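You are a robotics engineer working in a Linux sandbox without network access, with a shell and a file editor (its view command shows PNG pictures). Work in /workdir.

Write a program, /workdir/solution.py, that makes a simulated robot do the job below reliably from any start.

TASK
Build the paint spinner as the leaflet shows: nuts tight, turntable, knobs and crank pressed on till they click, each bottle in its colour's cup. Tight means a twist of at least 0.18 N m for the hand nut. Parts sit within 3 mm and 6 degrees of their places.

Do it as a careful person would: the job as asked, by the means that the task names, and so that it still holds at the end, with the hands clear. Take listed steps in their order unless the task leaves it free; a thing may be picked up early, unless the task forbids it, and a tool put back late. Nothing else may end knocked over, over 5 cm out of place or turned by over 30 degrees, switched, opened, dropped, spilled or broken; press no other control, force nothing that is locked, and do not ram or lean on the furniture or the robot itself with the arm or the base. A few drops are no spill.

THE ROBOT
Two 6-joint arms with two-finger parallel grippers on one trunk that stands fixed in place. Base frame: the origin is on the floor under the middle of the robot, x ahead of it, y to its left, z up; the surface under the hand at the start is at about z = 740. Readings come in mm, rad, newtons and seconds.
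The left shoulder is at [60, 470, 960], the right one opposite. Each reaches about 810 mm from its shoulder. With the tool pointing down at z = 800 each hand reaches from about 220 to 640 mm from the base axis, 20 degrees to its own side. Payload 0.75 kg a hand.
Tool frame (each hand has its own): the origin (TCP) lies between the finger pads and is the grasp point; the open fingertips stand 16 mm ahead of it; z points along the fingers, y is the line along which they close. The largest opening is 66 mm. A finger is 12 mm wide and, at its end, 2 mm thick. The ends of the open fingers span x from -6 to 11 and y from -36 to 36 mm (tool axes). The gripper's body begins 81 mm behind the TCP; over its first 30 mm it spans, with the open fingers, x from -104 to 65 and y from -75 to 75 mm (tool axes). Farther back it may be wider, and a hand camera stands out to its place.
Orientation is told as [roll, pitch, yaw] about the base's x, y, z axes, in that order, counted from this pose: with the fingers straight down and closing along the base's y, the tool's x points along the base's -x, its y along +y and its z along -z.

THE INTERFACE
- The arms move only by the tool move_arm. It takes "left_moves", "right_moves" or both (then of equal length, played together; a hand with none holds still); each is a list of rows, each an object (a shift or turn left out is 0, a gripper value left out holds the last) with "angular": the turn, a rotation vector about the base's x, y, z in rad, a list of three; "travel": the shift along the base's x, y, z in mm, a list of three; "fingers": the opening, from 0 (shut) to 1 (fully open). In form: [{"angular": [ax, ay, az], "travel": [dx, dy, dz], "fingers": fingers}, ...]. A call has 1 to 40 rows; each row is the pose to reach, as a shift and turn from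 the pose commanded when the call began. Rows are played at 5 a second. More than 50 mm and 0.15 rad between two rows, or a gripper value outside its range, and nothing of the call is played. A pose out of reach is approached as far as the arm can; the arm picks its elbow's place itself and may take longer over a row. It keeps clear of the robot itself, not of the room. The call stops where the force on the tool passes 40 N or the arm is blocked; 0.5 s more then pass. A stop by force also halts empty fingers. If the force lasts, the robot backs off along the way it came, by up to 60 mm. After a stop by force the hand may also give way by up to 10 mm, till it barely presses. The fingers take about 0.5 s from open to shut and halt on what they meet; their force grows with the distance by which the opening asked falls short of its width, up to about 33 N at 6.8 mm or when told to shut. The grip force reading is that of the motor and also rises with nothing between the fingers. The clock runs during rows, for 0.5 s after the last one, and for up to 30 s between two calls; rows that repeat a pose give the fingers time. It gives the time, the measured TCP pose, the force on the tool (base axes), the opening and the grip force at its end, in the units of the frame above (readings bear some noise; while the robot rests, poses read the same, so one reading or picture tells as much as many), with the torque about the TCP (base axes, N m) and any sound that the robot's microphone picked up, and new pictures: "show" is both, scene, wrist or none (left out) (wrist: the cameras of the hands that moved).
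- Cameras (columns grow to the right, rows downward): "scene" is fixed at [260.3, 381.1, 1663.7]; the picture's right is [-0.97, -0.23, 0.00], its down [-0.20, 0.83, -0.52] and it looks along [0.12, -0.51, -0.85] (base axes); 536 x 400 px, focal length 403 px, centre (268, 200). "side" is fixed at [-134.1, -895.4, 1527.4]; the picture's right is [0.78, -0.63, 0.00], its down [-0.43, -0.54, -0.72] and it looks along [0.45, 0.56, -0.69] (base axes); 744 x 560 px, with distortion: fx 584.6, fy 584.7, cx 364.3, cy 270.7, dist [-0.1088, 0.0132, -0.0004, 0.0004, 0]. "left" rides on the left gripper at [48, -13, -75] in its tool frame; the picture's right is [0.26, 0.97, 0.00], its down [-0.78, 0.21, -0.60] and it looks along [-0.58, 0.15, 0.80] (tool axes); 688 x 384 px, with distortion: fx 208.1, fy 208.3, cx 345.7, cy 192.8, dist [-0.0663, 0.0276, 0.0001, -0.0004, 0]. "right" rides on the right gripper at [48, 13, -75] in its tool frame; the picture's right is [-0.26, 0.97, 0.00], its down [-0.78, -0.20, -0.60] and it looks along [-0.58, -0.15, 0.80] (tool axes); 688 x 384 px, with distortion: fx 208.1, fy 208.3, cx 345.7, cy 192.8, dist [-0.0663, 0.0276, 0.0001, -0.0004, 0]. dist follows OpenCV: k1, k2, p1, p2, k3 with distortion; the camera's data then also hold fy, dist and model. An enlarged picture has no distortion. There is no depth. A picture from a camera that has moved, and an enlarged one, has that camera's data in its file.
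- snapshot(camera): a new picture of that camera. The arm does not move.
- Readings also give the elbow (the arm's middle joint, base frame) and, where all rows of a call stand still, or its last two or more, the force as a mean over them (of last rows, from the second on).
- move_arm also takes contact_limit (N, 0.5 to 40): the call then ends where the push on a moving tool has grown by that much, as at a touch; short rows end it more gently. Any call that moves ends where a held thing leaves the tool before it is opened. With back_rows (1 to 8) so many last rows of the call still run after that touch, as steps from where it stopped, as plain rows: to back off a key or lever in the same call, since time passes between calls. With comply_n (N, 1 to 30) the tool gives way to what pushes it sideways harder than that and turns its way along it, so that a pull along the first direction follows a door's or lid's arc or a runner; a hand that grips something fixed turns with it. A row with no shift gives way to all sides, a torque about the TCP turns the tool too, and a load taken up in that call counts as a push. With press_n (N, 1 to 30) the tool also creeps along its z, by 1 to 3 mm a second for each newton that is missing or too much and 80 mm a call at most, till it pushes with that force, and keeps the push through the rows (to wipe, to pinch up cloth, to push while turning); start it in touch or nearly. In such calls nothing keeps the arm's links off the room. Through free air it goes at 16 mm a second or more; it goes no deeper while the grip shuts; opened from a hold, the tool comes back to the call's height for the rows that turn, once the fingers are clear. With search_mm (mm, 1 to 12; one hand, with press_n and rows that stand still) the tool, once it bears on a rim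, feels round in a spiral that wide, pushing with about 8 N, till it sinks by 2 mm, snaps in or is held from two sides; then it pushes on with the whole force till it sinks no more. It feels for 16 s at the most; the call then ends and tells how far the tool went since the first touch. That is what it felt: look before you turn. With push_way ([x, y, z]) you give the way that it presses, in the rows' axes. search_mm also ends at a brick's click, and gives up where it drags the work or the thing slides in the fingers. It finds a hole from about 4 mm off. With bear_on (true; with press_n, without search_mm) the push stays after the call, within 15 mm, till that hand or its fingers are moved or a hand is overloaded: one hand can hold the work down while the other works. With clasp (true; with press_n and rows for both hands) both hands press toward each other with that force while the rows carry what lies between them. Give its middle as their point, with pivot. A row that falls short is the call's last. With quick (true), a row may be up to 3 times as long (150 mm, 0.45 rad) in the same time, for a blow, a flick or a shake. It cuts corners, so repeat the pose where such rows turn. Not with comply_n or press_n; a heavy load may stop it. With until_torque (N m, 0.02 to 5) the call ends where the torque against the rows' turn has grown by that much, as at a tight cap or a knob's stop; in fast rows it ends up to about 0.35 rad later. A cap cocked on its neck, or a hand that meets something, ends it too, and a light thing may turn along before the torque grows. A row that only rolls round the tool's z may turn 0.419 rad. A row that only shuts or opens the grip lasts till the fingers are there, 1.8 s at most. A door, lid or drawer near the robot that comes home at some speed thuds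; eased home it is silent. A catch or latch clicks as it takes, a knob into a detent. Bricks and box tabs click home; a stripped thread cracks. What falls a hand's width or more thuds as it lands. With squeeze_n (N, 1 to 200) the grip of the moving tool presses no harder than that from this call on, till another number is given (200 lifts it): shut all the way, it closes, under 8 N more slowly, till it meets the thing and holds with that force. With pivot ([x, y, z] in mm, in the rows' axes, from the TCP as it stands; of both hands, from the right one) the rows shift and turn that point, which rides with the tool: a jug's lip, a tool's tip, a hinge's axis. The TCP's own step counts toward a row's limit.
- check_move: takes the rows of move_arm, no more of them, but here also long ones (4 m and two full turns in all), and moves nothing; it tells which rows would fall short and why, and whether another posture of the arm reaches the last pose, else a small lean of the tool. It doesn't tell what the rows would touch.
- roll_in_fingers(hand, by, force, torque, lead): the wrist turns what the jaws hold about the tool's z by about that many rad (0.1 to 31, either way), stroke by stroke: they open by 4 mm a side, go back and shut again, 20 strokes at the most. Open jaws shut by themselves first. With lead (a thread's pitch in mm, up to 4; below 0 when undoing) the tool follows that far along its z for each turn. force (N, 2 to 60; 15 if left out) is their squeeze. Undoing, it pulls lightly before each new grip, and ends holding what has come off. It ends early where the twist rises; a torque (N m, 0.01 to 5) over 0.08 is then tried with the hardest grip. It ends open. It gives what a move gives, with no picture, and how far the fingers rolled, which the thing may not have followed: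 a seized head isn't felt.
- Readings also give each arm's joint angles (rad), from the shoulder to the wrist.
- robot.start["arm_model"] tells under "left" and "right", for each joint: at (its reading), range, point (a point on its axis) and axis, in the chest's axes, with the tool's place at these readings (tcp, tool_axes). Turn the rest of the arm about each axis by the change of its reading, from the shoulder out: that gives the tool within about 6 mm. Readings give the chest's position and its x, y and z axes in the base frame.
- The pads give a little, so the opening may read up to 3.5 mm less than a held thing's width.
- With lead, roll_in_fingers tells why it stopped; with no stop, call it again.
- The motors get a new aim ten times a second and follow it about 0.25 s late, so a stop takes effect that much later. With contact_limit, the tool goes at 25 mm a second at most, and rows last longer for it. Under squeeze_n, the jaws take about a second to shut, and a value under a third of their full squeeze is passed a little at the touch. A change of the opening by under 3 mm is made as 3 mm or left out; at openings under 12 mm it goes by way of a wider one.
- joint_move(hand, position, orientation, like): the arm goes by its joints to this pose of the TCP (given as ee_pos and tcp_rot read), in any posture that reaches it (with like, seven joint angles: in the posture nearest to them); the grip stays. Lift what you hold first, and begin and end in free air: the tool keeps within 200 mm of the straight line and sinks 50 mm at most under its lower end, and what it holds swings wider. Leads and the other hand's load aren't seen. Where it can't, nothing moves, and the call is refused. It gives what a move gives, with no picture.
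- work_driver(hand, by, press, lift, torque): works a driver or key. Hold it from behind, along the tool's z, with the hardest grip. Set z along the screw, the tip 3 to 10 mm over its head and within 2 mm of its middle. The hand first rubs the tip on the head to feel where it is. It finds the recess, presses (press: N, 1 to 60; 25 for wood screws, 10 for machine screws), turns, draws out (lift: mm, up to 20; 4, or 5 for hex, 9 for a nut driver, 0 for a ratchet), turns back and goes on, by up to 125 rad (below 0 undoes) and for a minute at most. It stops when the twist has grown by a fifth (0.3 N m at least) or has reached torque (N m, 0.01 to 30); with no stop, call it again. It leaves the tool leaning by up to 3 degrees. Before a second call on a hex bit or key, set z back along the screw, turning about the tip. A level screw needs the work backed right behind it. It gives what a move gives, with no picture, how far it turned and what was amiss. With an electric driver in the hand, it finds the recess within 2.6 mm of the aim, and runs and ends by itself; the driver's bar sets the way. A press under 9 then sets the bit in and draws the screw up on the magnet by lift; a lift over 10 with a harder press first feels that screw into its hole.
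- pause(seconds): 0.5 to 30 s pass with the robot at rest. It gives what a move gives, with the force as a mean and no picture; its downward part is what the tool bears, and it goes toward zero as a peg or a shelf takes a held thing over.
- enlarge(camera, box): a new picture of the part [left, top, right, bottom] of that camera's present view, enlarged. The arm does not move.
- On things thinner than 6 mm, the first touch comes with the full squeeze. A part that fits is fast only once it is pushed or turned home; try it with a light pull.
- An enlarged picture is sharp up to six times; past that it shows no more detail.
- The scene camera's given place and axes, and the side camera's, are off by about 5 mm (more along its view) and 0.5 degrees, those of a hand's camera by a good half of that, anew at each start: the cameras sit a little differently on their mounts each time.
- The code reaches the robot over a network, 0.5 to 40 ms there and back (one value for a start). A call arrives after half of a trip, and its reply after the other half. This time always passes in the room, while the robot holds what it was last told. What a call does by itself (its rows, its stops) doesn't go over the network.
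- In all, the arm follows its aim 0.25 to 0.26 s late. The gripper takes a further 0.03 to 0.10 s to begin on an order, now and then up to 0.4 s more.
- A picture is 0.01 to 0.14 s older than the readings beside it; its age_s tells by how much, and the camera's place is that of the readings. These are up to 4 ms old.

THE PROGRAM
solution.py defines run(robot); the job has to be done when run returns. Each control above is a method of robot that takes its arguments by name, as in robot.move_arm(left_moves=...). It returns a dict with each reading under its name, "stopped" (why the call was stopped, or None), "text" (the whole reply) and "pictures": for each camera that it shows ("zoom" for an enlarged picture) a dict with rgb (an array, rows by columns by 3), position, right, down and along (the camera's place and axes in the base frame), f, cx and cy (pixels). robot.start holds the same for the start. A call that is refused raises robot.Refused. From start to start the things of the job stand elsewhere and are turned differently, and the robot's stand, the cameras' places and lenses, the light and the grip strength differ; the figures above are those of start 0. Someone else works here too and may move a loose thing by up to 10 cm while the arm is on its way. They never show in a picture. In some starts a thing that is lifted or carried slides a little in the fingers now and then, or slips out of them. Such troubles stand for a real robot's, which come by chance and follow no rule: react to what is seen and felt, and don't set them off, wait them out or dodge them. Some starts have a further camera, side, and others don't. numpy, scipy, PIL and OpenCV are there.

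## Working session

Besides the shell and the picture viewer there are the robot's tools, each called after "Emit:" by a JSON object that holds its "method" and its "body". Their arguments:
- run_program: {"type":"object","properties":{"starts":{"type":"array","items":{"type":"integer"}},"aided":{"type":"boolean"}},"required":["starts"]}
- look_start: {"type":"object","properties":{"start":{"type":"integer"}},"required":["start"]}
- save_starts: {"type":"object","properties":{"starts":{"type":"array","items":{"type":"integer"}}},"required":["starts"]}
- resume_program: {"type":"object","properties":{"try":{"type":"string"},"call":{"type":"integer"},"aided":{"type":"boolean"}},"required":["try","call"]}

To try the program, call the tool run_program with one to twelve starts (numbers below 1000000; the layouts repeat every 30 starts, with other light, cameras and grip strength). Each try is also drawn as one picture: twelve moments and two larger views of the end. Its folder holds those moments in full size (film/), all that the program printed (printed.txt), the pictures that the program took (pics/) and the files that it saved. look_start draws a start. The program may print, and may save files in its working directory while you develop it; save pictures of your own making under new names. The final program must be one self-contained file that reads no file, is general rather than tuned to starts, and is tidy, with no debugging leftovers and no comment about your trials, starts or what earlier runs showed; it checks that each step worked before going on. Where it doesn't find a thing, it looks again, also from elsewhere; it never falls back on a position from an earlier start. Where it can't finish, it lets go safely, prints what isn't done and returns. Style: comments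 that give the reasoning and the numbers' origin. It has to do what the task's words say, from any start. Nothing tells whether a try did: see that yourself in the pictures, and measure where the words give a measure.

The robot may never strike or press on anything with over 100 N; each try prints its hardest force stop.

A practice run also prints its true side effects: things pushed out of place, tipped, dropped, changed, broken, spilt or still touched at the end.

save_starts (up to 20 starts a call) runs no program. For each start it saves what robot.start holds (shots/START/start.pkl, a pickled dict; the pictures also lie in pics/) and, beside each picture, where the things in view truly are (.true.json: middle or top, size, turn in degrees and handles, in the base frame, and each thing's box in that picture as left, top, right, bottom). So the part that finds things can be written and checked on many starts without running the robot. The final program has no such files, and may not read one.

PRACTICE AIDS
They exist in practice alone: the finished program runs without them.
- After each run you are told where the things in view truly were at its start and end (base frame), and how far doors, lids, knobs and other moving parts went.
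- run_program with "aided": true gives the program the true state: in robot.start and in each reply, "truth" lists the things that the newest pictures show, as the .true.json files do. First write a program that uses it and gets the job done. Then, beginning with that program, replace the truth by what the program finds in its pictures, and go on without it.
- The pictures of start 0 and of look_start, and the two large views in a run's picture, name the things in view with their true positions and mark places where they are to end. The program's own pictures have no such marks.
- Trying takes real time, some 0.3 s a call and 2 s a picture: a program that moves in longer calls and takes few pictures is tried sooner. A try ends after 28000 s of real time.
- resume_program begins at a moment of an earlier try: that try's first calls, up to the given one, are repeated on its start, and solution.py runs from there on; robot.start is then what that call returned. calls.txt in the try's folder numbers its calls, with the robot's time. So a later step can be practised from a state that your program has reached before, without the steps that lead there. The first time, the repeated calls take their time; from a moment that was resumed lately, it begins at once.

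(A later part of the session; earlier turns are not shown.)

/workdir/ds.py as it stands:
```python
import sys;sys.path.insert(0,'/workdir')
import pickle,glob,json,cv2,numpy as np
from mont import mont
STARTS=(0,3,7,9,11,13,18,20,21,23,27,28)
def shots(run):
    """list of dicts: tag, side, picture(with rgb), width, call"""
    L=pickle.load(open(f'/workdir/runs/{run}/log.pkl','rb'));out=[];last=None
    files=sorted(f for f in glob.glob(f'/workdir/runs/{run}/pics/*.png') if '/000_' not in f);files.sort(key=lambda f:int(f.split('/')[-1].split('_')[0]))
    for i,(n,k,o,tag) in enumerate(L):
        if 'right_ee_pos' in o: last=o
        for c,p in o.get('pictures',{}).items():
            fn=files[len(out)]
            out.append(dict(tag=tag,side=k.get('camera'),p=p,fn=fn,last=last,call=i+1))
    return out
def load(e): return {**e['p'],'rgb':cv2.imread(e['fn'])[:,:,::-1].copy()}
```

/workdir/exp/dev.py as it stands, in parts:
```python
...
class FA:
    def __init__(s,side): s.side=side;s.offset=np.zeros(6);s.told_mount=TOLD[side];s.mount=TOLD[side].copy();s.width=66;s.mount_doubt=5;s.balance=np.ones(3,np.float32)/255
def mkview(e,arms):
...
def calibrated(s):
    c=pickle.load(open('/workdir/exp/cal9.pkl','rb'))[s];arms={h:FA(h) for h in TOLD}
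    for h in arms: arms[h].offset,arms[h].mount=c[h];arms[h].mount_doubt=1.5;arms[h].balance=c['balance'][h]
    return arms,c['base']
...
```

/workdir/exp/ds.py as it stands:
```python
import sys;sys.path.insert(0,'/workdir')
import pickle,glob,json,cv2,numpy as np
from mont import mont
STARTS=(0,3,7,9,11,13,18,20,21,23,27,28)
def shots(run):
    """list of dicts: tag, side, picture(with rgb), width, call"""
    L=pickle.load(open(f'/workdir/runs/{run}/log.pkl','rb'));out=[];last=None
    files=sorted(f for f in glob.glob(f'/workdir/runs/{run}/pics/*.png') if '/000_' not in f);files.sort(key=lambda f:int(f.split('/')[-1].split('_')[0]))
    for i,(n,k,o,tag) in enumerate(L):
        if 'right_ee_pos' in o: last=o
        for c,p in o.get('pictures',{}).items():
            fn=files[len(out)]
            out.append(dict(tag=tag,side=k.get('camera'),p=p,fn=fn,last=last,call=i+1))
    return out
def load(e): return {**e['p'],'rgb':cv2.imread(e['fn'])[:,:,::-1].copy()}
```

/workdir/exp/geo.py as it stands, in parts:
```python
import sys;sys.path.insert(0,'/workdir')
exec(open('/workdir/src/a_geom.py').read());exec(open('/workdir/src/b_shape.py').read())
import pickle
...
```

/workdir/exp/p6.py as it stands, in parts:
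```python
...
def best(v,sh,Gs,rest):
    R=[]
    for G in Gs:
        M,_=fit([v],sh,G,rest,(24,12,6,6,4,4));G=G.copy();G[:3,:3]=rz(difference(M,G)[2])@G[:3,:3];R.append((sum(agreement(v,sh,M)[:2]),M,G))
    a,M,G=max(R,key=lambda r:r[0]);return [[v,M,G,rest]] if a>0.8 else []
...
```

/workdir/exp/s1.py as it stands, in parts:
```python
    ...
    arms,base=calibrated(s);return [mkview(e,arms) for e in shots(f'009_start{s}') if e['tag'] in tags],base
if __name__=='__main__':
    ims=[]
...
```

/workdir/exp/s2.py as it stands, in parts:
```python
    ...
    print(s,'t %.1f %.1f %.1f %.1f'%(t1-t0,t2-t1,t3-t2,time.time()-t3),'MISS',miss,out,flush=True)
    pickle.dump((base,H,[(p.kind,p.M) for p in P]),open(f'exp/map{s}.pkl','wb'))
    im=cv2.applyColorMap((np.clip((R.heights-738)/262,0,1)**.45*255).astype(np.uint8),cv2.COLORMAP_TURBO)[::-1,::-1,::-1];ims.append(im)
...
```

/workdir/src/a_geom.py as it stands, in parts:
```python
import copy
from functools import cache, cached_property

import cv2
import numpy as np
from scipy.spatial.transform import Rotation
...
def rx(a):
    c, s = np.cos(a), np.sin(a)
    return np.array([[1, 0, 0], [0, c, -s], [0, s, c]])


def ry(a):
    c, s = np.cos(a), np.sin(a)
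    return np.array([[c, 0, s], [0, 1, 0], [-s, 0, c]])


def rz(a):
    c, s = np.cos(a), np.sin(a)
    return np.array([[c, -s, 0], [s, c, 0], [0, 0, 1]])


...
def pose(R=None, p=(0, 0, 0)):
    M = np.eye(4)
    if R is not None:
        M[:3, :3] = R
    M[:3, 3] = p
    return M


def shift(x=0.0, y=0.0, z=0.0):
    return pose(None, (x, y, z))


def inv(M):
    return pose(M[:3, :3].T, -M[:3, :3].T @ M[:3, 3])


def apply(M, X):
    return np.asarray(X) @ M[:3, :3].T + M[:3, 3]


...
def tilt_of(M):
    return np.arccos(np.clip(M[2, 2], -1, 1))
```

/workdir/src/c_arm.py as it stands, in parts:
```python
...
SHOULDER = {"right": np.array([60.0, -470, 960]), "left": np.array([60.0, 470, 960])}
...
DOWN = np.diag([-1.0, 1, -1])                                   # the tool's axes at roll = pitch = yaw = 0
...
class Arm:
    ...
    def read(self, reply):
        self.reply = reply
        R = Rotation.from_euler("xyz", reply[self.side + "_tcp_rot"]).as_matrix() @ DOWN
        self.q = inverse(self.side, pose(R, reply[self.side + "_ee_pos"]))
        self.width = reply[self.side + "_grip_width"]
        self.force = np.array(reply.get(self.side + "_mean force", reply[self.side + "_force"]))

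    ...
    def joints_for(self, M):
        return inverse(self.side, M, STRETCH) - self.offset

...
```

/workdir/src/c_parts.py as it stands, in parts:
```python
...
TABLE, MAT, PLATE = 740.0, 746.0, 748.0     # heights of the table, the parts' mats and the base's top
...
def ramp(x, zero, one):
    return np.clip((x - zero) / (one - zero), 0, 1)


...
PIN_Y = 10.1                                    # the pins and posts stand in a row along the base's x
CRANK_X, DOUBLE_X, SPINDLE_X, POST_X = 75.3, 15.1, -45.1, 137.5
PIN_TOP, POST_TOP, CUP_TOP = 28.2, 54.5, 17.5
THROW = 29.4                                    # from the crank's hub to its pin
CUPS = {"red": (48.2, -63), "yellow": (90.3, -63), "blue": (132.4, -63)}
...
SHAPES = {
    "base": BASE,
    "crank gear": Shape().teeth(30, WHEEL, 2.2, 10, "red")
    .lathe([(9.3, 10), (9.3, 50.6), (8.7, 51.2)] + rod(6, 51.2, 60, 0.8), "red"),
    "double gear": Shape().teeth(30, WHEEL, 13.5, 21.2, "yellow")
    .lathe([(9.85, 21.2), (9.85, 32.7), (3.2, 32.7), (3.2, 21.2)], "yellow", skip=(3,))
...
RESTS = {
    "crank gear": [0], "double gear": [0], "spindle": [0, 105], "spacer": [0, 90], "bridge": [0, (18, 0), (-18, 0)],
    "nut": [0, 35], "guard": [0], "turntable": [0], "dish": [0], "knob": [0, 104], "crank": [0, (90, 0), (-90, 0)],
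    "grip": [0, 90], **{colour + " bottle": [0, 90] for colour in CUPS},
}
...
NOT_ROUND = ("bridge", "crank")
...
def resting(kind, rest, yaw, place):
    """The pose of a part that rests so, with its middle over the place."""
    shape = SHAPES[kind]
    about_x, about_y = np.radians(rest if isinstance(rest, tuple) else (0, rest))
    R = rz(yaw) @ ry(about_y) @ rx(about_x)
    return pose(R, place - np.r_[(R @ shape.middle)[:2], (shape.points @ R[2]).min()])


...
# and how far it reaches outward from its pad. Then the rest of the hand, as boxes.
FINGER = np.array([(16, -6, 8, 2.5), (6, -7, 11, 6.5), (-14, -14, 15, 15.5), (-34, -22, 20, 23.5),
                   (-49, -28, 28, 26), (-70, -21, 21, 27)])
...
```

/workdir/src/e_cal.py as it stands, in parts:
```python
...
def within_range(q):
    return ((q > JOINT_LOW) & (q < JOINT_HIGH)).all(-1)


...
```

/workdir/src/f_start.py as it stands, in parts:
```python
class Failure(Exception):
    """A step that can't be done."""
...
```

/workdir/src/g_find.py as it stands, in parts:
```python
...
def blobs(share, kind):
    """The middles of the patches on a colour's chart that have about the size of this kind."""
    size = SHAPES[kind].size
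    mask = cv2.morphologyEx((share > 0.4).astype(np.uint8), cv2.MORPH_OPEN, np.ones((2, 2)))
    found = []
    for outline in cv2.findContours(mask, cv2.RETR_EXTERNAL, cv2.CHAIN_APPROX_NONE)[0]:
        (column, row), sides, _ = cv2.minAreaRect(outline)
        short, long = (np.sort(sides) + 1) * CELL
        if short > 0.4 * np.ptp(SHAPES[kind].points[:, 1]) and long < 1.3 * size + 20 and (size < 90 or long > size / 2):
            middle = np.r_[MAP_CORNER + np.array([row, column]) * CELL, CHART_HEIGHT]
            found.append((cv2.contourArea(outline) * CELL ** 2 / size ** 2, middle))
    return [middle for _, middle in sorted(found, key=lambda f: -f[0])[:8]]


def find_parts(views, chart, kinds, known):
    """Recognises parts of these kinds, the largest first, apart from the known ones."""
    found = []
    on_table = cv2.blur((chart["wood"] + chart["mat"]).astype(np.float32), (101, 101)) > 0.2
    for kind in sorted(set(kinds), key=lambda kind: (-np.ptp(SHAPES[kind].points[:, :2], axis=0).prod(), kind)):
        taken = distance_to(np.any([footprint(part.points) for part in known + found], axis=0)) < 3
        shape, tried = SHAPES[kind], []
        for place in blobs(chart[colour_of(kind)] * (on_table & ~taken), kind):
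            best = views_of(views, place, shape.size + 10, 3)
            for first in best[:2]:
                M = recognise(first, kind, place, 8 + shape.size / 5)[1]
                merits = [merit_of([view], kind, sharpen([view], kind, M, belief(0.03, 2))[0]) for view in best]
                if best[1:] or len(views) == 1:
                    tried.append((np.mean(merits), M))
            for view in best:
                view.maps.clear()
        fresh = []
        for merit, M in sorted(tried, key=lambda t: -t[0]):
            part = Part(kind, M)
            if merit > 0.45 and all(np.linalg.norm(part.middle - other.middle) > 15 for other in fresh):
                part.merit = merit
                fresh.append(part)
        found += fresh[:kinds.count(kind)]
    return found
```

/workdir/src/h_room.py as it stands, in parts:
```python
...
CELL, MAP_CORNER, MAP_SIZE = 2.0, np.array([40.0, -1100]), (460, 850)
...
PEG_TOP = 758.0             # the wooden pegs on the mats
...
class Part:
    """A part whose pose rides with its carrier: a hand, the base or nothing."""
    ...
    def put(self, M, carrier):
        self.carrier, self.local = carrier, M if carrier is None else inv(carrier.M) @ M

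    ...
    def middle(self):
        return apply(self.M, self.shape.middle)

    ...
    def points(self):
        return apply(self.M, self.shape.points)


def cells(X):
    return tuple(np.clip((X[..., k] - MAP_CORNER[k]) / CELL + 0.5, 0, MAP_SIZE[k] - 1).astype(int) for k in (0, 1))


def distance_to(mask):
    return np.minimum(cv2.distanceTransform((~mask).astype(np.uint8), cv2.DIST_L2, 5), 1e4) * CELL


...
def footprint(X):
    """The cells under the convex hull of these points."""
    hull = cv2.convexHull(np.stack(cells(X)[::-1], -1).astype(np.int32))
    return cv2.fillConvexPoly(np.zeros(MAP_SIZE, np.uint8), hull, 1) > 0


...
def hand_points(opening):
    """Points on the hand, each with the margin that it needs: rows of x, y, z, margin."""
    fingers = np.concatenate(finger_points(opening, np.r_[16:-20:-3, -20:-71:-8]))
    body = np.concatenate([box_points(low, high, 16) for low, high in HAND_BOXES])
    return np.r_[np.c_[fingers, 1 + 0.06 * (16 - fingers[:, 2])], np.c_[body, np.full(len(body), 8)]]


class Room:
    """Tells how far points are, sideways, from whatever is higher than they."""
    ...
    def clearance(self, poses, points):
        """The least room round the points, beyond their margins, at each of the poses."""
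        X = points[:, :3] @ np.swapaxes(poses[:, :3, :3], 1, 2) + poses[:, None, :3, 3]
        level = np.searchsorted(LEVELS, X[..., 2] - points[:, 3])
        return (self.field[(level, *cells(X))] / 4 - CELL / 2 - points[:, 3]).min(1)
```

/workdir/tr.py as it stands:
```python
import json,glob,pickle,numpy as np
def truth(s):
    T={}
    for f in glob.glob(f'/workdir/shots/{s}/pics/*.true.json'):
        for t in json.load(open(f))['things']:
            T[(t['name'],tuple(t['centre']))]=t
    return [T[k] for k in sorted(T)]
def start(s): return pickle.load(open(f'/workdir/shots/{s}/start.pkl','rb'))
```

View /workdir/v/a.jpg

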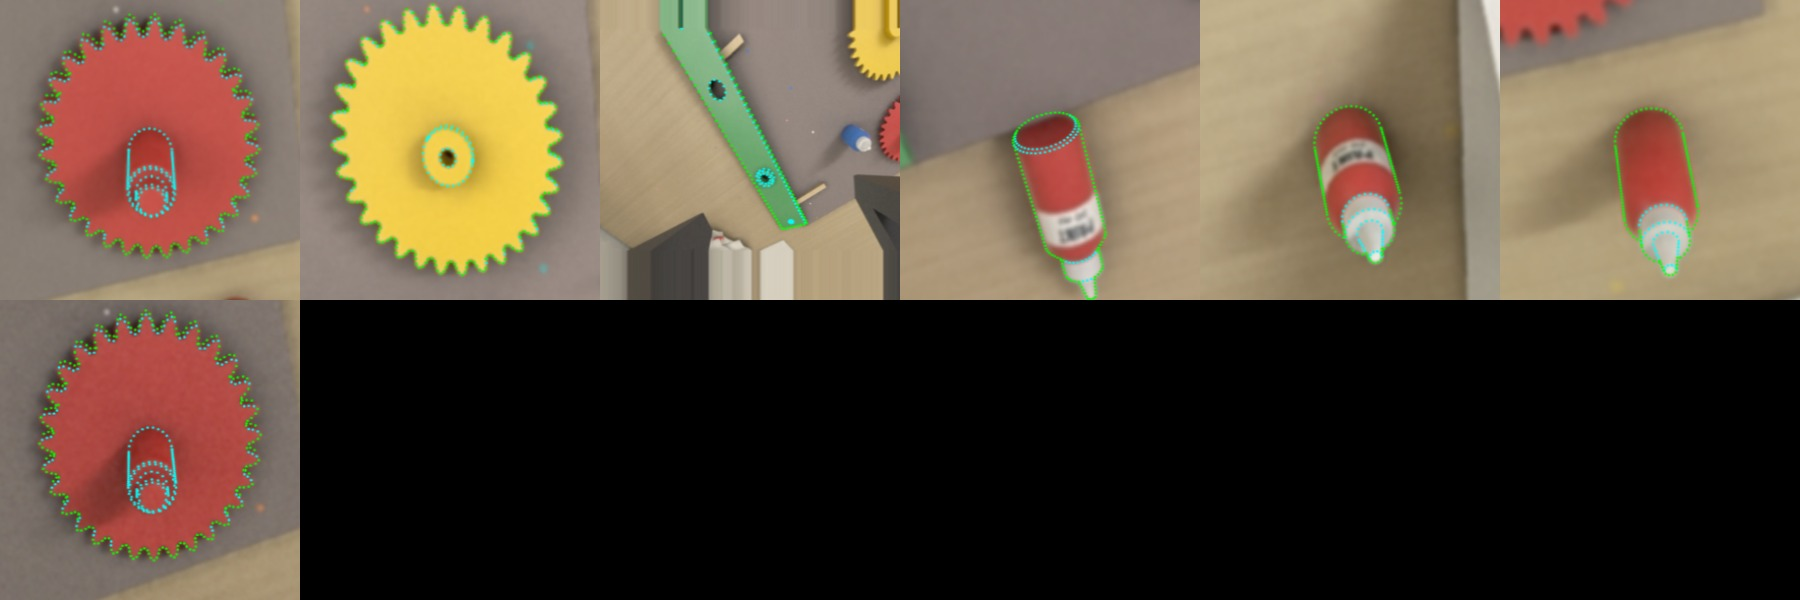

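```bash
cd /workdir && python3 - <<'E'
p='/workdir/src/g_find.py';s=open(p).read()
s=s.replace('''    size = SHAPES[kind].size
    mask = cv2.morphologyEx((share > 0.4).astype(np.uint8), cv2.MORPH_OPEN, np.ones((2, 2)))
''','''    size, width = SHAPES[kind].size, np.ptp(SHAPES[kind].points[:, 1])
    mask = cv2.morphologyEx((share > 0.4).astype(np.uint8), cv2.MORPH_OPEN, np.ones((int(width / 6 / CELL) + 1,) * 2))
''')
s=s.replace("if short > 0.4 * np.ptp(SHAPES[kind].points[:, 1]) and","if short > 0.4 * width and")
s=s.replace('''                if best[1:] or len(views) == 1:
                    tried.append((np.mean(merits), M))
''','''                tried.append((np.mean(merits) - 0.1 / len(merits), M))
''')
open(p,'w').write(s)
E
cat > src/i_plan.py <<'E'


# ---------------------------------------------------------------------------------------------
# Planning: how to hold a part so that the hand can reach, and has room, both where the part is
# and where it goes. A part that is too far away or lies badly is set down on the way.
# ---------------------------------------------------------------------------------------------

class Grip(NamedTuple):
    width: float            # between the pads
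    heights: tuple          # where on the part the pads may sit
    floor: float            # how low on it the fingertips may go
    squeeze: float          # N
    radius: float = 0.0     # for a wall: how far from the axis it is,
    slope: float = 0.0      # and how far it leans outward, in degrees
    slack: float = 6.0      # the gap at each pad while the hand is open


GRIPS = {
    "crank gear": Grip(18.6, (38,), 12, 25), "double gear": Grip(19.7, (27.5,), 22.4, 30),
    "spindle": Grip(15.9, (42,), 23.5, 25), "spacer": Grip(18, (24, 17), 2, 20), "bridge": Grip(46.2, (3,), -5, 33),
    "nut": Grip(25.2, (10.5,), 2, 25), "turntable": Grip(16.8, (12.5,), 4.5, 30), "knob": Grip(26, (12.5,), 3.5, 30),
    "crank": Grip(21.1, (9.5,), 1.5, 30), "grip": Grip(15.7, (16,), 2, 30, slack=5),
    "guard": Grip(3.2, (34,), -99, 30, 71.9, 9.5), "dish": Grip(0.6, (10.5,), -99, 7, 50.8, 45, 4.2),
    **{colour + " bottle": Grip(23.8, (34,), 20, 10) for colour in CUPS},
}
SPINS = np.array([pose(rz(a)) for a in np.radians(np.arange(0, 360, 15))])
LIFT = 60.0         # a hand has to be able to rise this far from where it works
DETOUR = 2.5        # the cost of setting a part down on the way: that of a lean of 55 degrees


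def opening_for(kind):
    return GRIPS[kind].width + 2 * GRIPS[kind].slack


@cache
def holds(kind):
    """The tool's poses in the part's frame, and how much worse each is than a straight, deep hold.
    The hand leans about the line along which it closes, so that both pads lie flat on the part."""
    grip, found = GRIPS[kind], []
    leans = range(-30, 31, 15) if grip.radius else range(-90, 91, 10)
    depths = (12,) if kind == "dish" else (3,) if grip.radius else (3, 10, 13.5)
    flips = (0, np.pi) if grip.radius or kind in NOT_ROUND else (0,)
    alongs = (0, 30, -20, 50) if kind == "bridge" else (0,)         # between the collar and the crank's hole
    for lean, height, flip, along in product(np.radians(leans), grip.heights, flips, alongs):
        least = TIP - (height - grip.floor - 7 * abs(np.sin(lean))) / max(np.cos(lean), 0.01)
        for depth in {max(least, depth) for depth in depths}:
            if depth < TIP - 1.4:
                R = rx(-np.radians(grip.slope)) @ rz(flip) @ ry(-lean) @ DOWN
                found.append((pose(R, (along, grip.radius, height)) @ shift(-1, 0, -depth),
                              (lean / 0.6) ** 2 + 0.3 * (depth / 13) ** 4 + (along / 50) ** 2 + 0.1 * (height < grip.heights[0])))
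    return np.array([G for G, _ in found]), np.array([cost for _, cost in found])


def alike(kind, M):
    """The poses in which a part looks the same as in M; the first has its y level."""
    if kind in NOT_ROUND:
        return M[None]
    return M @ pose(rz(np.arctan2(-M[2, 1], -M[2, 0]))) @ SPINS


def raised(M, height):
    return shift(z=height) @ M


def effort(arm, room, poses, opening, lift=LIFT):
    """How awkward each of an array of tool poses is: infinite if out of reach or in something."""
    flat = poses.reshape(-1, 4, 4)
    q = arm.joints_for(flat)
    good = within_range(q) & within_range(arm.joints_for(raised(flat, lift)))
    clear = np.full(len(flat), -1.0)
    for some in np.array_split(np.flatnonzero(good), good.sum() // 500 + 1):
        clear[some] = room.clearance(flat[some], hand_points(opening))
    cost = (0.4 * ramp(q[:, 2], 0.8, 0.46) + 0.12 * q[:, 3] ** 2 + ramp(q[:, 4], 0.6, 0.2) + 0.3 * ramp(q[:, 4], 1.9, 2.1)
            + 0.03 * q[:, 5] ** 2 + 0.5 * ramp(abs(q[:, 5]), 2.5, 2.9) + 1.5 * ramp(clear, 5, 0) ** 2 + 0.3 * ramp(clear, 12, 4))
    return np.where(clear >= 0, cost, np.inf).reshape(poses.shape[:-2])


def with_spare(cost, steps):
    """The costs for a hand that also has to be able to turn so many of SPINS' steps each way."""
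    return np.max([np.roll(cost, k, -1) for k in range(-steps, steps + 1)], axis=0)


def free_spots(room, usable, kind, shoulders, count):
    """Flat, bare places for a part, with room round them and near these shoulders."""
    radius = SHAPES[kind].size / 2 * (0.9 if GRIPS[kind].radius else 1) + 5
    X = MAP_CORNER + np.stack(np.indices(MAP_SIZE), -1) * CELL
    heights = np.where((room.heights == PEG_TOP) & (kind == "guard"), MAT, room.heights)    # it may stand on a peg
    flat = np.maximum(*(distance_to((heights != floor) | ~usable) for floor in (TABLE, MAT)))
    worth = np.minimum(distance_to(room.heights > PEG_TOP) - radius, 70) + np.minimum(distance_to(room.heights > MAT), radius + 15)
    for shoulder in shoulders:
        worth -= 0.5 * np.maximum(abs(np.linalg.norm(X - shoulder[:2], axis=-1) - 460) - 90, 0)
    worth[flat < radius] = -np.inf
    spots = []
    while len(spots) < count and worth.max() > -np.inf:
        cell = np.unravel_index(worth.argmax(), MAP_SIZE)
        spots.append(np.r_[X[cell], heights[cell]])
        worth[np.linalg.norm(X - X[cell], axis=-1) < 50] = -np.inf
    return spots


class Move(NamedTuple):
    cost: float             # of the whole way to the seat
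    arm: Arm
    hold: np.ndarray        # the tool in the frame of the part as it lies
    stop: np.ndarray        # where the part is set down; None for its seat


def plan(arms, part, room, usable, seat_cost, avoid=(), level=False):
    """The first move of the cheapest way for a part to its seat. seat_cost(arm, holds) tells what
    each hold costs there; avoid lists tool poses that failed; level asks for a stop on the way."""
    kind, opening = part.kind, opening_for(part.kind)
    G, own = holds(kind)
    tools = alike(kind, part.M)[None] @ G[:, None]
    worry = sum(3 * ramp(np.linalg.norm(tools[..., :3, :3] - M[:3, :3], axis=(-2, -1)), 1.0, 0.3) for M in avoid)
    here = np.array([effort(arm, room, tools, opening) + worry for arm in arms])
    leave = here.min(2) + own                                           # for each arm and hold
    arrive = np.array([seat_cost(arm, G) for arm in arms])
    options = [(leave + arrive + 2 * DETOUR * level, None)]
    if options[0][0].min() > DETOUR + 1:
        stops = []
        for shoulders, count in [(SHOULDER.values(), 3)] + [([SHOULDER[arm.side]], 2) for arm in arms]:
            for k, spot in enumerate(free_spots(room, usable, kind, shoulders, count)):
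                stops += [resting(kind, 0, yaw, spot) for yaw in np.radians(range(0, 360, 30 if kind in NOT_ROUND else 360))]
                if tilt_of(part.M) > 1 and 90 in RESTS[kind] and k == 0:
                    stops += [resting(kind, 90, yaw, spot) for yaw in np.radians(range(0, 360, 45))]
        there = np.array([[effort(arm, room, alike(kind, M)[None] @ G[:, None], opening).min(1) for arm in arms]
                          for M in stops]).reshape(len(stops), len(arms), len(G))
        onward = (there + own + arrive).min((1, 2))                     # from each stop to the seat
        second = np.array([(there + own + cost).min((1, 2)) + DETOUR + rest for cost, rest in zip(there, onward)])
        options += [(leave + cost + DETOUR + rest, M)
                    for M, cost, rest in zip(stops, there, np.minimum(onward, second.min(0, initial=np.inf)))]
    cost, stop = min(options, key=lambda option: option[0].min())
    if cost.min() == np.inf:
        raise Failure(f"no hand can bring the {kind} to its place")
    k, hold = np.unravel_index(cost.argmin(), cost.shape)
    return Move(cost.min(), arms[k], inv(part.M) @ tools[hold, here[k, hold].argmin()], stop)


# ---------------------------------------------------------------------------------------------
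# The leaflet's steps.
# ---------------------------------------------------------------------------------------------

class Step(NamedTuple):
    kind: str
    host: str               # the part that it goes on
    seat: tuple             # its foot's place on the host
    entry: float            # how far above the seat it first has to fit
    spare: int = 0          # how many of SPINS' steps the hand has to be able to turn there, each way


SPACER_TOP, BRIDGE_TOP = 33.9, 39.7
STEPS = [
    Step("crank gear", "base", (CRANK_X, PIN_Y, 0), PIN_TOP),
    Step("double gear", "base", (DOUBLE_X, PIN_Y, 0), PIN_TOP, 1),
    Step("spindle", "base", (SPINDLE_X, PIN_Y, 0), PIN_TOP, 1),
    *(Step("spacer", "base", (x, PIN_Y, 0), POST_TOP) for x in (-POST_X, POST_X)),
    Step("bridge", "base", (0, PIN_Y, SPACER_TOP), POST_TOP - SPACER_TOP),
    *(Step("nut", "base", (x, PIN_Y, BRIDGE_TOP), POST_TOP - BRIDGE_TOP, 2) for x in (-POST_X, POST_X)),
    Step("guard", "bridge", (SPINDLE_X, 0, 5.8), 6.2),
    Step("turntable", "spindle", (0, 0, 53.5), 10.3),
    Step("dish", "turntable", (0, 0, 3), 17.7),
    Step("knob", "turntable", (0, 0, 3.6), 17.1),
    Step("crank", "crank gear", (0, 0, 51.2), 8.8),
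    Step("grip", "crank", (THROW, 0, 8.3), 12.7),
    *(Step(colour + " bottle", "base", (*CUPS[colour], 0), CUP_TOP) for colour in CUPS),
]
# The finger under the dish's rim can't go down into the guard: the dish is let go on the hub, this
# far above its seat and with the held side (its +y) tipped up.
DISH_RELEASE = shift(z=10) @ pose(rx(np.radians(12)))


def seats_for(step, host, base):
    """The poses in which the hand may leave a part on its host, and a cost for each."""
    seat = pose(base[:3, :3], apply(host, step.seat))
    if step.kind == "bridge":
        return seat[None], np.zeros(1)
    if step.kind == "crank":        # it turns freely, but the leaflet shows it pointing along the base
        return seat @ SPINS, 1 - SPINS[:, 0, 0]
    return seat @ SPINS @ (DISH_RELEASE if step.kind == "dish" else np.eye(4)), np.zeros(len(SPINS))


def seat_costs(arm, room, step, seats, G):
    """For each hold and each of the seat's poses."""
    poses, extra = seats
    return with_spare(effort(arm, room, poses[None] @ G[:, None], opening_for(step.kind)), step.spare) + extra
E
python3 - <<'E'
p='/workdir/src/a_geom.py';s=open(p).read()
s=s.replace("from functools import cache, cached_property\n","from functools import cache, cached_property\nfrom itertools import product\nfrom typing import NamedTuple\n")
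open(p,'w').write(s)
p='/workdir/src/c_parts.py';s=open(p).read()
s=s.replace("FINGER = np.array([(16,","TIP = 16.0\nFINGER = np.array([(TIP,")
open(p,'w').write(s)
E
echo "src/a_geom.py src/b_shape.py src/c_parts.py src/c_arm.py src/d_see.py src/e_cal.py src/f_start.py src/h_room.py src/g_find.py src/i_plan.py" > src/ORDER
sed -i "s/^    def __init__(s,side): s.side=side;s.offset/    joints_for=Arm.joints_for\n    def __init__(s,side): s.side=side;s.offset/" exp/dev.py
(python3 exp/s2.py 0 3 13 18 21 23 > /tmp/o1.txt 2>&1 &) ; sleep 1; python3 exp/s2.py 11 20 7 9 27 28; sleep 8; cat /tmp/o1.txt
cat > exp/t1.py <<'E'
from dev import *
def usable_of(P):
    u=footprint(np.concatenate([p.points for p in P]))
    return u&~footprint([p for p in P if p.kind=='bridge'][0].points)
def dry(s,base,H,P,arms):
    B=Part('base',base);fitted={'base':B};usable=usable_of(P+[B]);out=[];t0=time.time()
    for st in STEPS:
        seats=seats_for(st,fitted[st.host].M,base);C=[p for p in P if p.kind==st.kind and p.carrier is None]
        if not C: out.append(st.kind+' missing');continue
        p=min(C,key=lambda p:np.linalg.norm(p.middle-seats[0][0][:3,3]));txt=''
        for leg in range(4):
            room=Room(H,[o for o in P+[B] if o is not p])
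            try: m=plan(arms,p,room,usable,lambda a,G:seat_costs(a,room,st,seats,G).min(1))
            except Failure as e: txt+=' FAIL';break
            lean=np.degrees(np.arccos(-m.hold[2,2]));txt+=' %s%.0f'%(m.arm.side[0],lean)+('[%.1f]'%m.cost if leg==0 else '')
            if m.stop is None: break
            p.put(m.stop,None);txt+='>(%d,%d%s)'%(*m.stop[:2,3],' lying' if tilt_of(m.stop)>1 else '')
        p.put(pose(base[:3,:3],apply(fitted[st.host].M,st.seat)),B);fitted[st.kind]=p
        if 'FAIL' in txt or '>' in txt or m.cost>1.5: out.append(st.kind+txt)
    print(s,'%.0fs'%(time.time()-t0),'; '.join(out),flush=True)
if __name__=='__main__':
  for s in map(int,sys.argv[1:]):
    base,H,P=pickle.load(open(f'exp/map{s}.pkl','rb'));dry(s,base,H,[Part(*p) for p in P],list(calibrated(s)[0].values()))
E
(python3 exp/t1.py 0 3 13 18 21 23 > /tmp/o1.txt 2>&1 &) ; sleep 1; python3 exp/t1.py 11 20 7 9 27 28; sleep 8; cat /tmp/o1.txt
```

```text
11 t 1.4 19.0 2.5 0.1 MISS [] ['guard m0.86 d11 tilt4/5', 'spindle m0.49 d2 tilt99/93', 'red bottle m0.85 d11 tilt1/0', 'yellow bottle m0.85 d11 tilt0/0']
20 t 1.5 17.2 2.5 0.1 MISS [] ['knob m0.89 d0 tilt12/None', 'spacer m0.48 d509 tilt73/0']
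7 t 1.4 18.5 2.4 0.1 MISS [] []
9 t 1.4 19.6 2.3 0.1 MISS ['grip'] ['nut m0.56 d132 tilt48/0']
27 t 1.4 21.5 2.4 0.1 MISS [] ['spacer m0.70 d4 tilt93/72']
28 t 1.4 21.9 2.2 0.1 MISS [] []
0 t 1.3 22.6 2.6 0.1 MISS ['dish'] ['knob m0.90 d0 tilt13/None']
3 t 1.4 16.5 2.4 0.1 MISS [] ['crank gear m0.62 d2 tilt1/0']
13 t 1.4 20.2 2.3 0.1 MISS [] ['bridge m0.90 d10 tilt1/0', 'blue bottle m0.87 d12 tilt0/0', 'yellow bottle m0.57 d14 tilt2/0', 'grip m0.83 d11 tilt86/90']
18 t 1.4 18.4 2.4 0.1 MISS [] ['crank gear m0.59 d9 tilt1/0', 'red bottle m0.79 d11 tilt1/0', 'yellow bottle m0.59 d12 tilt2/0']
21 t 1.4 21.6 2.5 0.1 MISS [] []
23 t 1.4 17.9 2.3 0.1 MISS [] ['knob m0.81 d0 tilt15/None']
11 4s spindle r70[9.2]>(416,-572) r0; nut FAIL; guard FAIL; dish l45[3.7]>(531,36) r45; crank r20[2.0]
20 6s spacer FAIL; turntable l30[1.5]; grip FAIL; red bottle FAIL; yellow bottle r40[1.7]
7 5s guard l10[3.4]>(468,124) r31; turntable l20[3.2]>(326,-62) r0; crank FAIL; grip FAIL
9 5s spacer r60[9.2]>(334,11 lying) r40; guard l9[2.6]>(398,98) r9; turntable l30[3.9]>(314,-124) r0; dish l45[4.3]>(483,140) r45; crank FAIL; grip missing
27 7s spacer FAIL; turntable l40[2.1]; knob r40[2.1]; grip r80[11.6]>(266,-71 lying) l50; red bottle r30[4.8]>(512,-436) r10; yellow bottle r0[3.1]>(296,-26) l20; blue bottle rnan[2.6]>(296,-26) l10
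28 4s spacer r50[3.4]; guard l9[2.8]>(534,38) r9; dish l45[4.5]>(525,102) r45; grip r80[7.3]; yellow bottle r40[2.0]
/workdir/exp/t1.py:15: RuntimeWarning: invalid value encountered in arccos
  lean=np.degrees(np.arccos(-m.hold[2,2]));txt+=' %s%.0f'%(m.arm.side[0],lean)+('[%.1f]'%m.cost if leg==0 else '')
0 6s spacer r50[4.8]; nut r20[1.9]; guard l9[2.5]>(418,-6) r9; dish missing; knob r30[1.9]; crank FAIL; grip r70[5.1]; red bottle r80[9.9]>(428,-598 lying) r40
3 8s spacer FAIL; nut l10[4.9]>(402,40) r40; guard l9[2.6]>(442,68) r9; turntable l40[4.5]>(432,-50) r0; dish l45[4.1]>(463,100) r47; knob l0[2.8]>(355,-4) r0; crank r0[3.8]>(376,-56) r20; grip r70[14.2]>(356,-34 lying) r50>(395,34) r30; red bottle r40[1.7]; blue bottle FAIL
13 4s dish FAIL; grip FAIL; red bottle FAIL
18 4s spacer r40[2.8]; nut r40[2.8]; turntable l20[3.5]>(344,64) r10; knob r40[2.3]; grip FAIL; red bottle r40[1.7]; yellow bottle r50[4.1]
21 5s bridge FAIL; grip r90[13.2]>(298,-34 lying) r50
23 7s spindle r40[1.9]; spacer r50[3.9]; bridge FAIL; nut FAIL; turntable l20[3.7]>(388,38) r10; knob l40[2.4]; crank r0[6.1]>(408,-256) r40; grip r60[10.4]>(378,129 lying) r50; red bottle r50[3.5]; yellow bottle r20[2.4]; blue bottle r50[4.1]/workdir/exp/t1.py:15: RuntimeWarning: invalid value encountered in arccos
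  lean=np.degrees(np.arccos(-m.hold[2,2]));txt+=' %s%.0f'%(m.arm.side[0],lean)+('[%.1f]'%m.cost if leg==0 else '')
```

```bash
cd /workdir && cat > exp/t2.py <<'E'
from t1 import *
import t1
def why(arms,room,poses,opening):
    out=[]
    for a in arms:
        f=poses.reshape(-1,4,4);g=within_range(a.joints_for(f))&within_range(a.joints_for(raised(f,LIFT)))
        if not g.any(): out.append(a.side[0]+':noIK');continue
        hp=hand_points(opening);c=room.clearance(f[g],hp);M=f[g][c.argmax()]
        cc=np.array([room.clearance(M[None],hp[k:k+1])[0] for k in range(len(hp))]);k=cc.argmin();X=apply(M,hp[k,:3])
        out.append('%s:%d ik, clear %.1f lean %.0f at %s world %s H %.0f'%(a.side[0],g.sum(),c.max(),np.degrees(np.arccos(-M[2,2])),hp[k,:3].round(),X.round(),room.heights[cells(X)]))
    return ' | '.join(out)
_plan=t1.plan
def plan2(arms,p,room,usable,sc):
    try: return _plan(arms,p,room,usable,sc)
    except Failure:
        fr=sys._getframe(1).f_locals;G,own=holds(p.kind);o=opening_for(p.kind);tools=alike(p.kind,p.M)[None]@G[:,None]
        lv=min(effort(a,room,tools,o).min() for a in arms);ar=min(sc(a,G).min() for a in arms)
        print('  ',fr['s'],p.kind,p.middle.round(),'tilt %.0f low %.1f leave %.1f arrive %.1f spots %d'%(np.degrees(tilt_of(p.M)),p.points[:,2].min(),lv,ar,len(free_spots(room,usable,p.kind,SHOULDER.values(),3))))
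        if lv==np.inf: print('      pick',why(arms,room,tools,o))
        if ar==np.inf: print('      seat',why(arms,room,fr['seats'][0][None]@G[:,None],o))
        raise
t1.plan=plan2;t1.print=lambda *a,**k:None
for s in map(int,sys.argv[1:]):
    base,H,P=pickle.load(open(f'exp/map{s}.pkl','rb'));dry(s,base,H,[Part(*p) for p in P],list(calibrated(s)[0].values()))
E
(python3 exp/t2.py 0 3 13 18 21 23 > /tmp/o1.txt 2>/dev/null &) ; sleep 1; python3 exp/t2.py 11 20 7 9 27 2>/dev/null; sleep 8; cat /tmp/o1.txt
```

```text
   11 nut [ 196. -541.  749.] tilt 5 low 740.8 leave inf arrive 0.0 spots 3
      pick r:435 ik, clear -2.0 lean 36 at [-6. 19. 16.] world [ 209. -527.  745.] H 746 | l:noIK
   11 guard [656.  11. 766.] tilt 4 low 738.8 leave inf arrive 0.0 spots 3
      pick r:noIK | l:noIK
   20 spacer [884. 204. 757.] tilt 73 low 744.0 leave inf arrive 0.1 spots 3
      pick r:noIK | l:noIK
   20 grip [ 481. -472.  751.] tilt 84 low 742.2 leave inf arrive 0.2 spots 3
      pick r:667 ik, clear -2.2 lean 16 at [-6. 17. 13.] world [ 476. -456.  747.] H 746 | l:noIK
   20 red bottle [ 769. -393.  753.] tilt 90 low 741.1 leave inf arrive 0.0 spots 3
      pick r:noIK | l:noIK
   7 crank [ 368. -513.  751.] tilt 1 low 740.1 leave inf arrive 0.2 spots 3
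      pick r:25 ik, clear -2.0 lean 19 at [-6. 17. 16.] world [ 360. -497.  745.] H 746 | l:noIK
   7 grip [ 362. -424.  751.] tilt 85 low 741.5 leave inf arrive 0.2 spots 3
      pick r:536 ik, clear -0.5 lean 5 at [ 11. -19.   7.] world [ 350. -443.  758.] H 746 | l:noIK
   9 crank [ 251. -548.  753.] tilt 6 low 740.8 leave inf arrive 0.2 spots 3
      pick r:66 ik, clear -9.0 lean 85 at [-35. -78. -97.] world [ 164. -638.  728.] H 840 | l:noIK
   27 spacer [433.  65. 752.] tilt 93 low 742.2 leave inf arrive 0.1 spots 3
      pick r:267 ik, clear -2.7 lean 30 at [11. 22.  4.] world [414.  47. 748.] H 748 | l:81 ik, clear -1.0 lean 15 at [-14. -30. -14.] world [421.  35. 785.] H 748
   0 crank [ 243. -592.  753.] tilt 0 low 742.2 leave inf arrive 0.2 spots 3
      pick r:66 ik, clear -2.0 lean 40 at [-6. 17. 16.] world [ 261. -608.  745.] H 746 | l:noIK
   3 spacer [343.   3. 760.] tilt 1 low 742.9 leave 0.0 arrive inf spots 3
      seat r:206 ik, clear -0.1 lean 40 at [ 27.  15. -52.] world [ 634. -178.  803.] H 758 | l:noIK
   3 blue bottle [ 563. -499.  783.] tilt 0 low 745.4 leave 0.0 arrive inf spots 3
      seat r:185 ik, clear -4.2 lean 40 at [-16. -18. -20.] world [ 661. -276.  796.] H 794 | l:noIK
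   13 dish [281. 331. 750.] tilt 1 low 743.1 leave inf arrive 0.3 spots 3
      pick r:noIK | l:210 ik, clear -2.0 lean 45 at [-6.  7. 16.] world [330. 311. 747.] H 746
   13 grip [ 467. -445.  749.] tilt 86 low 740.3 leave inf arrive 0.2 spots 3
      pick r:568 ik, clear -2.0 lean 4 at [-6. 13. 16.] world [ 473. -433.  746.] H 746 | l:noIK
   13 red bottle [ 717. -382.  751.] tilt 89 low 738.7 leave inf arrive 0.0 spots 3
      pick r:noIK | l:noIK
   18 grip [ 477. -511.  749.] tilt 92 low 741.2 leave inf arrive 0.2 spots 3
      pick r:602 ik, clear -2.0 lean 2 at [-1. 13. 16.] world [ 487. -503.  747.] H 746 | l:noIK
   21 bridge [ 602. -577.  755.] tilt 22 low 739.3 leave inf arrive 0.0 spots 0
      pick r:195 ik, clear -2.2 lean 24 at [-6. 29. 13.] world [ 571. -610.  741.] H 740 | l:noIK
   23 bridge [ 605. -512.  756.] tilt 5 low 745.7 leave 0.6 arrive 0.1 spots 0
   23 nut [ 431. -363.  752.] tilt 7 low 744.0 leave 0.0 arrive inf spots 3
      seat r:53 ik, clear 12.1 lean 60 at [-1. 19. 13.] world [ 687. -124.  800.] H 788 | l:noIK
```

```bash
cd /workdir && cat > exp/t3.py <<'E'
from dev import *
for s in range(30):
    T=truth(s);b=[t for t in T if t['name']=='spinner base'][0];B=pose(rz(np.radians(b['yaw'])),(*b['centre'][:2],748))
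    d=lambda x,y:[int(np.linalg.norm((apply(B,(x,y,0))-SHOULDER[h])[:2])) for h in('right','left')]
    print(s,b['centre'][:2],b['yaw'],'post-',d(-137.5,10),'post+',d(137.5,10),'spindle',d(-45,10),'crank',d(75,10)[0],'cups',d(48,-63)[0],d(132,-63),'mid',d(0,10)[0])
E
python3 exp/t3.py
```

```text
0 [434.0, -289.0] -26.0 post- [357, 735] post+ [518, 953] spindle [397, 804] crank 472 cups 402 [469, 989] mid 423
1 [432.0, -273.0] 161.0 post- [518, 940] post+ [333, 746] spindle [446, 870] crank 365 cups 441 [401, 694] mid 413
2 [476.0, -147.0] -5.0 post- [444, 657] post+ [640, 830] spindle [501, 708] crank 590 cups 525 [596, 878] mid 533
3 [557.0, -210.0] 6.0 post- [440, 772] post+ [693, 911] spindle [523, 811] crank 634 cups 587 [669, 966] mid 564
4 [467.0, -191.0] -91.0 post- [590, 670] post+ [438, 899] spindle [528, 744] crank 462 cups 414 [372, 862] mid 501
5 [466.0, -285.0] -94.0 post- [533, 750] post+ [409, 980] spindle [477, 825] crank 425 cups 368 [338, 943] mid 454
6 [545.0, -150.0] 0.0 post- [479, 702] post+ [704, 871] spindle [550, 752] crank 650 cups 591 [668, 920] mid 586
7 [480.0, -189.0] -84.0 post- [589, 666] post+ [467, 910] spindle [536, 746] crank 484 cups 427 [397, 879] mid 514
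8 [485.0, -322.0] -4.0 post- [333, 824] post+ [582, 971] spindle [413, 866] crank 523 cups 475 [557, 1025] mid 454
9 [473.0, -230.0] -96.0 post- [576, 713] post+ [421, 932] spindle [513, 783] crank 446 cups 398 [355, 890] mid 485
10 [499.0, -170.0] 162.0 post- [618, 894] post+ [451, 679] spindle [552, 818] crank 480 cups 557 [520, 633] mid 523
11 [400.0, -311.0] 172.0 post- [492, 938] post+ [263, 797] spindle [408, 884] crank 308 cups 377 [324, 733] mid 369
12 [462.0, -276.0] -99.0 post- [543, 749] post+ [394, 965] spindle [481, 818] crank 417 cups 367 [327, 923] mid 454
13 [486.0, -80.0] -78.0 post- [665, 580] post+ [531, 825] spindle [609, 660] crank 552 cups 499 [463, 795] mid 586
14 [506.0, -175.0] -99.0 post- [641, 699] post+ [462, 894] spindle [573, 759] crank 495 cups 455 [402, 847] mid 542
15 [458.0, -334.0] -173.0 post- [554, 960] post+ [284, 871] spindle [462, 922] crank 345 cups 393 [317, 800] mid 418
16 [488.0, -324.0] -92.0 post- [525, 792] post+ [433, 1027] spindle [479, 868] crank 441 cups 376 [360, 991] mid 461
17 [412.0, -336.0] -3.0 post- [263, 817] post+ [508, 940] spindle [340, 851] crank 449 cups 402 [484, 998] mid 380
18 [526.0, -137.0] 5.0 post- [466, 691] post+ [698, 839] spindle [539, 733] crank 643 cups 587 [665, 892] mid 577
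19 [500.0, -85.0] -79.0 post- [672, 595] post+ [538, 836] spindle [616, 673] crank 559 cups 506 [471, 804] mid 593
20 [528.0, -96.0] -77.0 post- [678, 619] post+ [563, 863] spindle [628, 699] crank 580 cups 521 [493, 832] mid 608
21 [482.0, -125.0] -79.0 post- [629, 611] post+ [504, 860] spindle [576, 693] crank 523 cups 467 [435, 831] mid 553
22 [490.0, -85.0] -80.0 post- [667, 589] post+ [527, 830] spindle [610, 667] crank 550 cups 498 [460, 798] mid 585
23 [567.0, -95.0] -20.0 post- [575, 635] post+ [723, 878] spindle [615, 714] crank 682 cups 609 [666, 905] mid 638
24 [519.0, -319.0] -91.0 post- [552, 804] post+ [466, 1037] spindle [508, 880] crank 473 cups 408 [394, 1000] mid 492
25 [494.0, -207.0] -90.0 post- [597, 698] post+ [461, 927] spindle [540, 772] crank 482 cups 428 [393, 890] mid 516
26 [483.0, -263.0] -174.0 post- [599, 919] post+ [340, 809] spindle [510, 874] crank 397 cups 453 [383, 741] mid 467
27 [440.0, -107.0] 95.0 post- [443, 810] post+ [614, 567] spindle [490, 726] crank 568 cups 604 [660, 616] mid 517
28 [486.0, -234.0] -12.0 post- [401, 727] post+ [603, 915] spindle [461, 785] crank 551 cups 488 [561, 960] mid 493
29 [490.0, -87.0] -81.0 post- [667, 592] post+ [524, 831] spindle [609, 669] crank 548 cups 496 [458, 798] mid 584
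```

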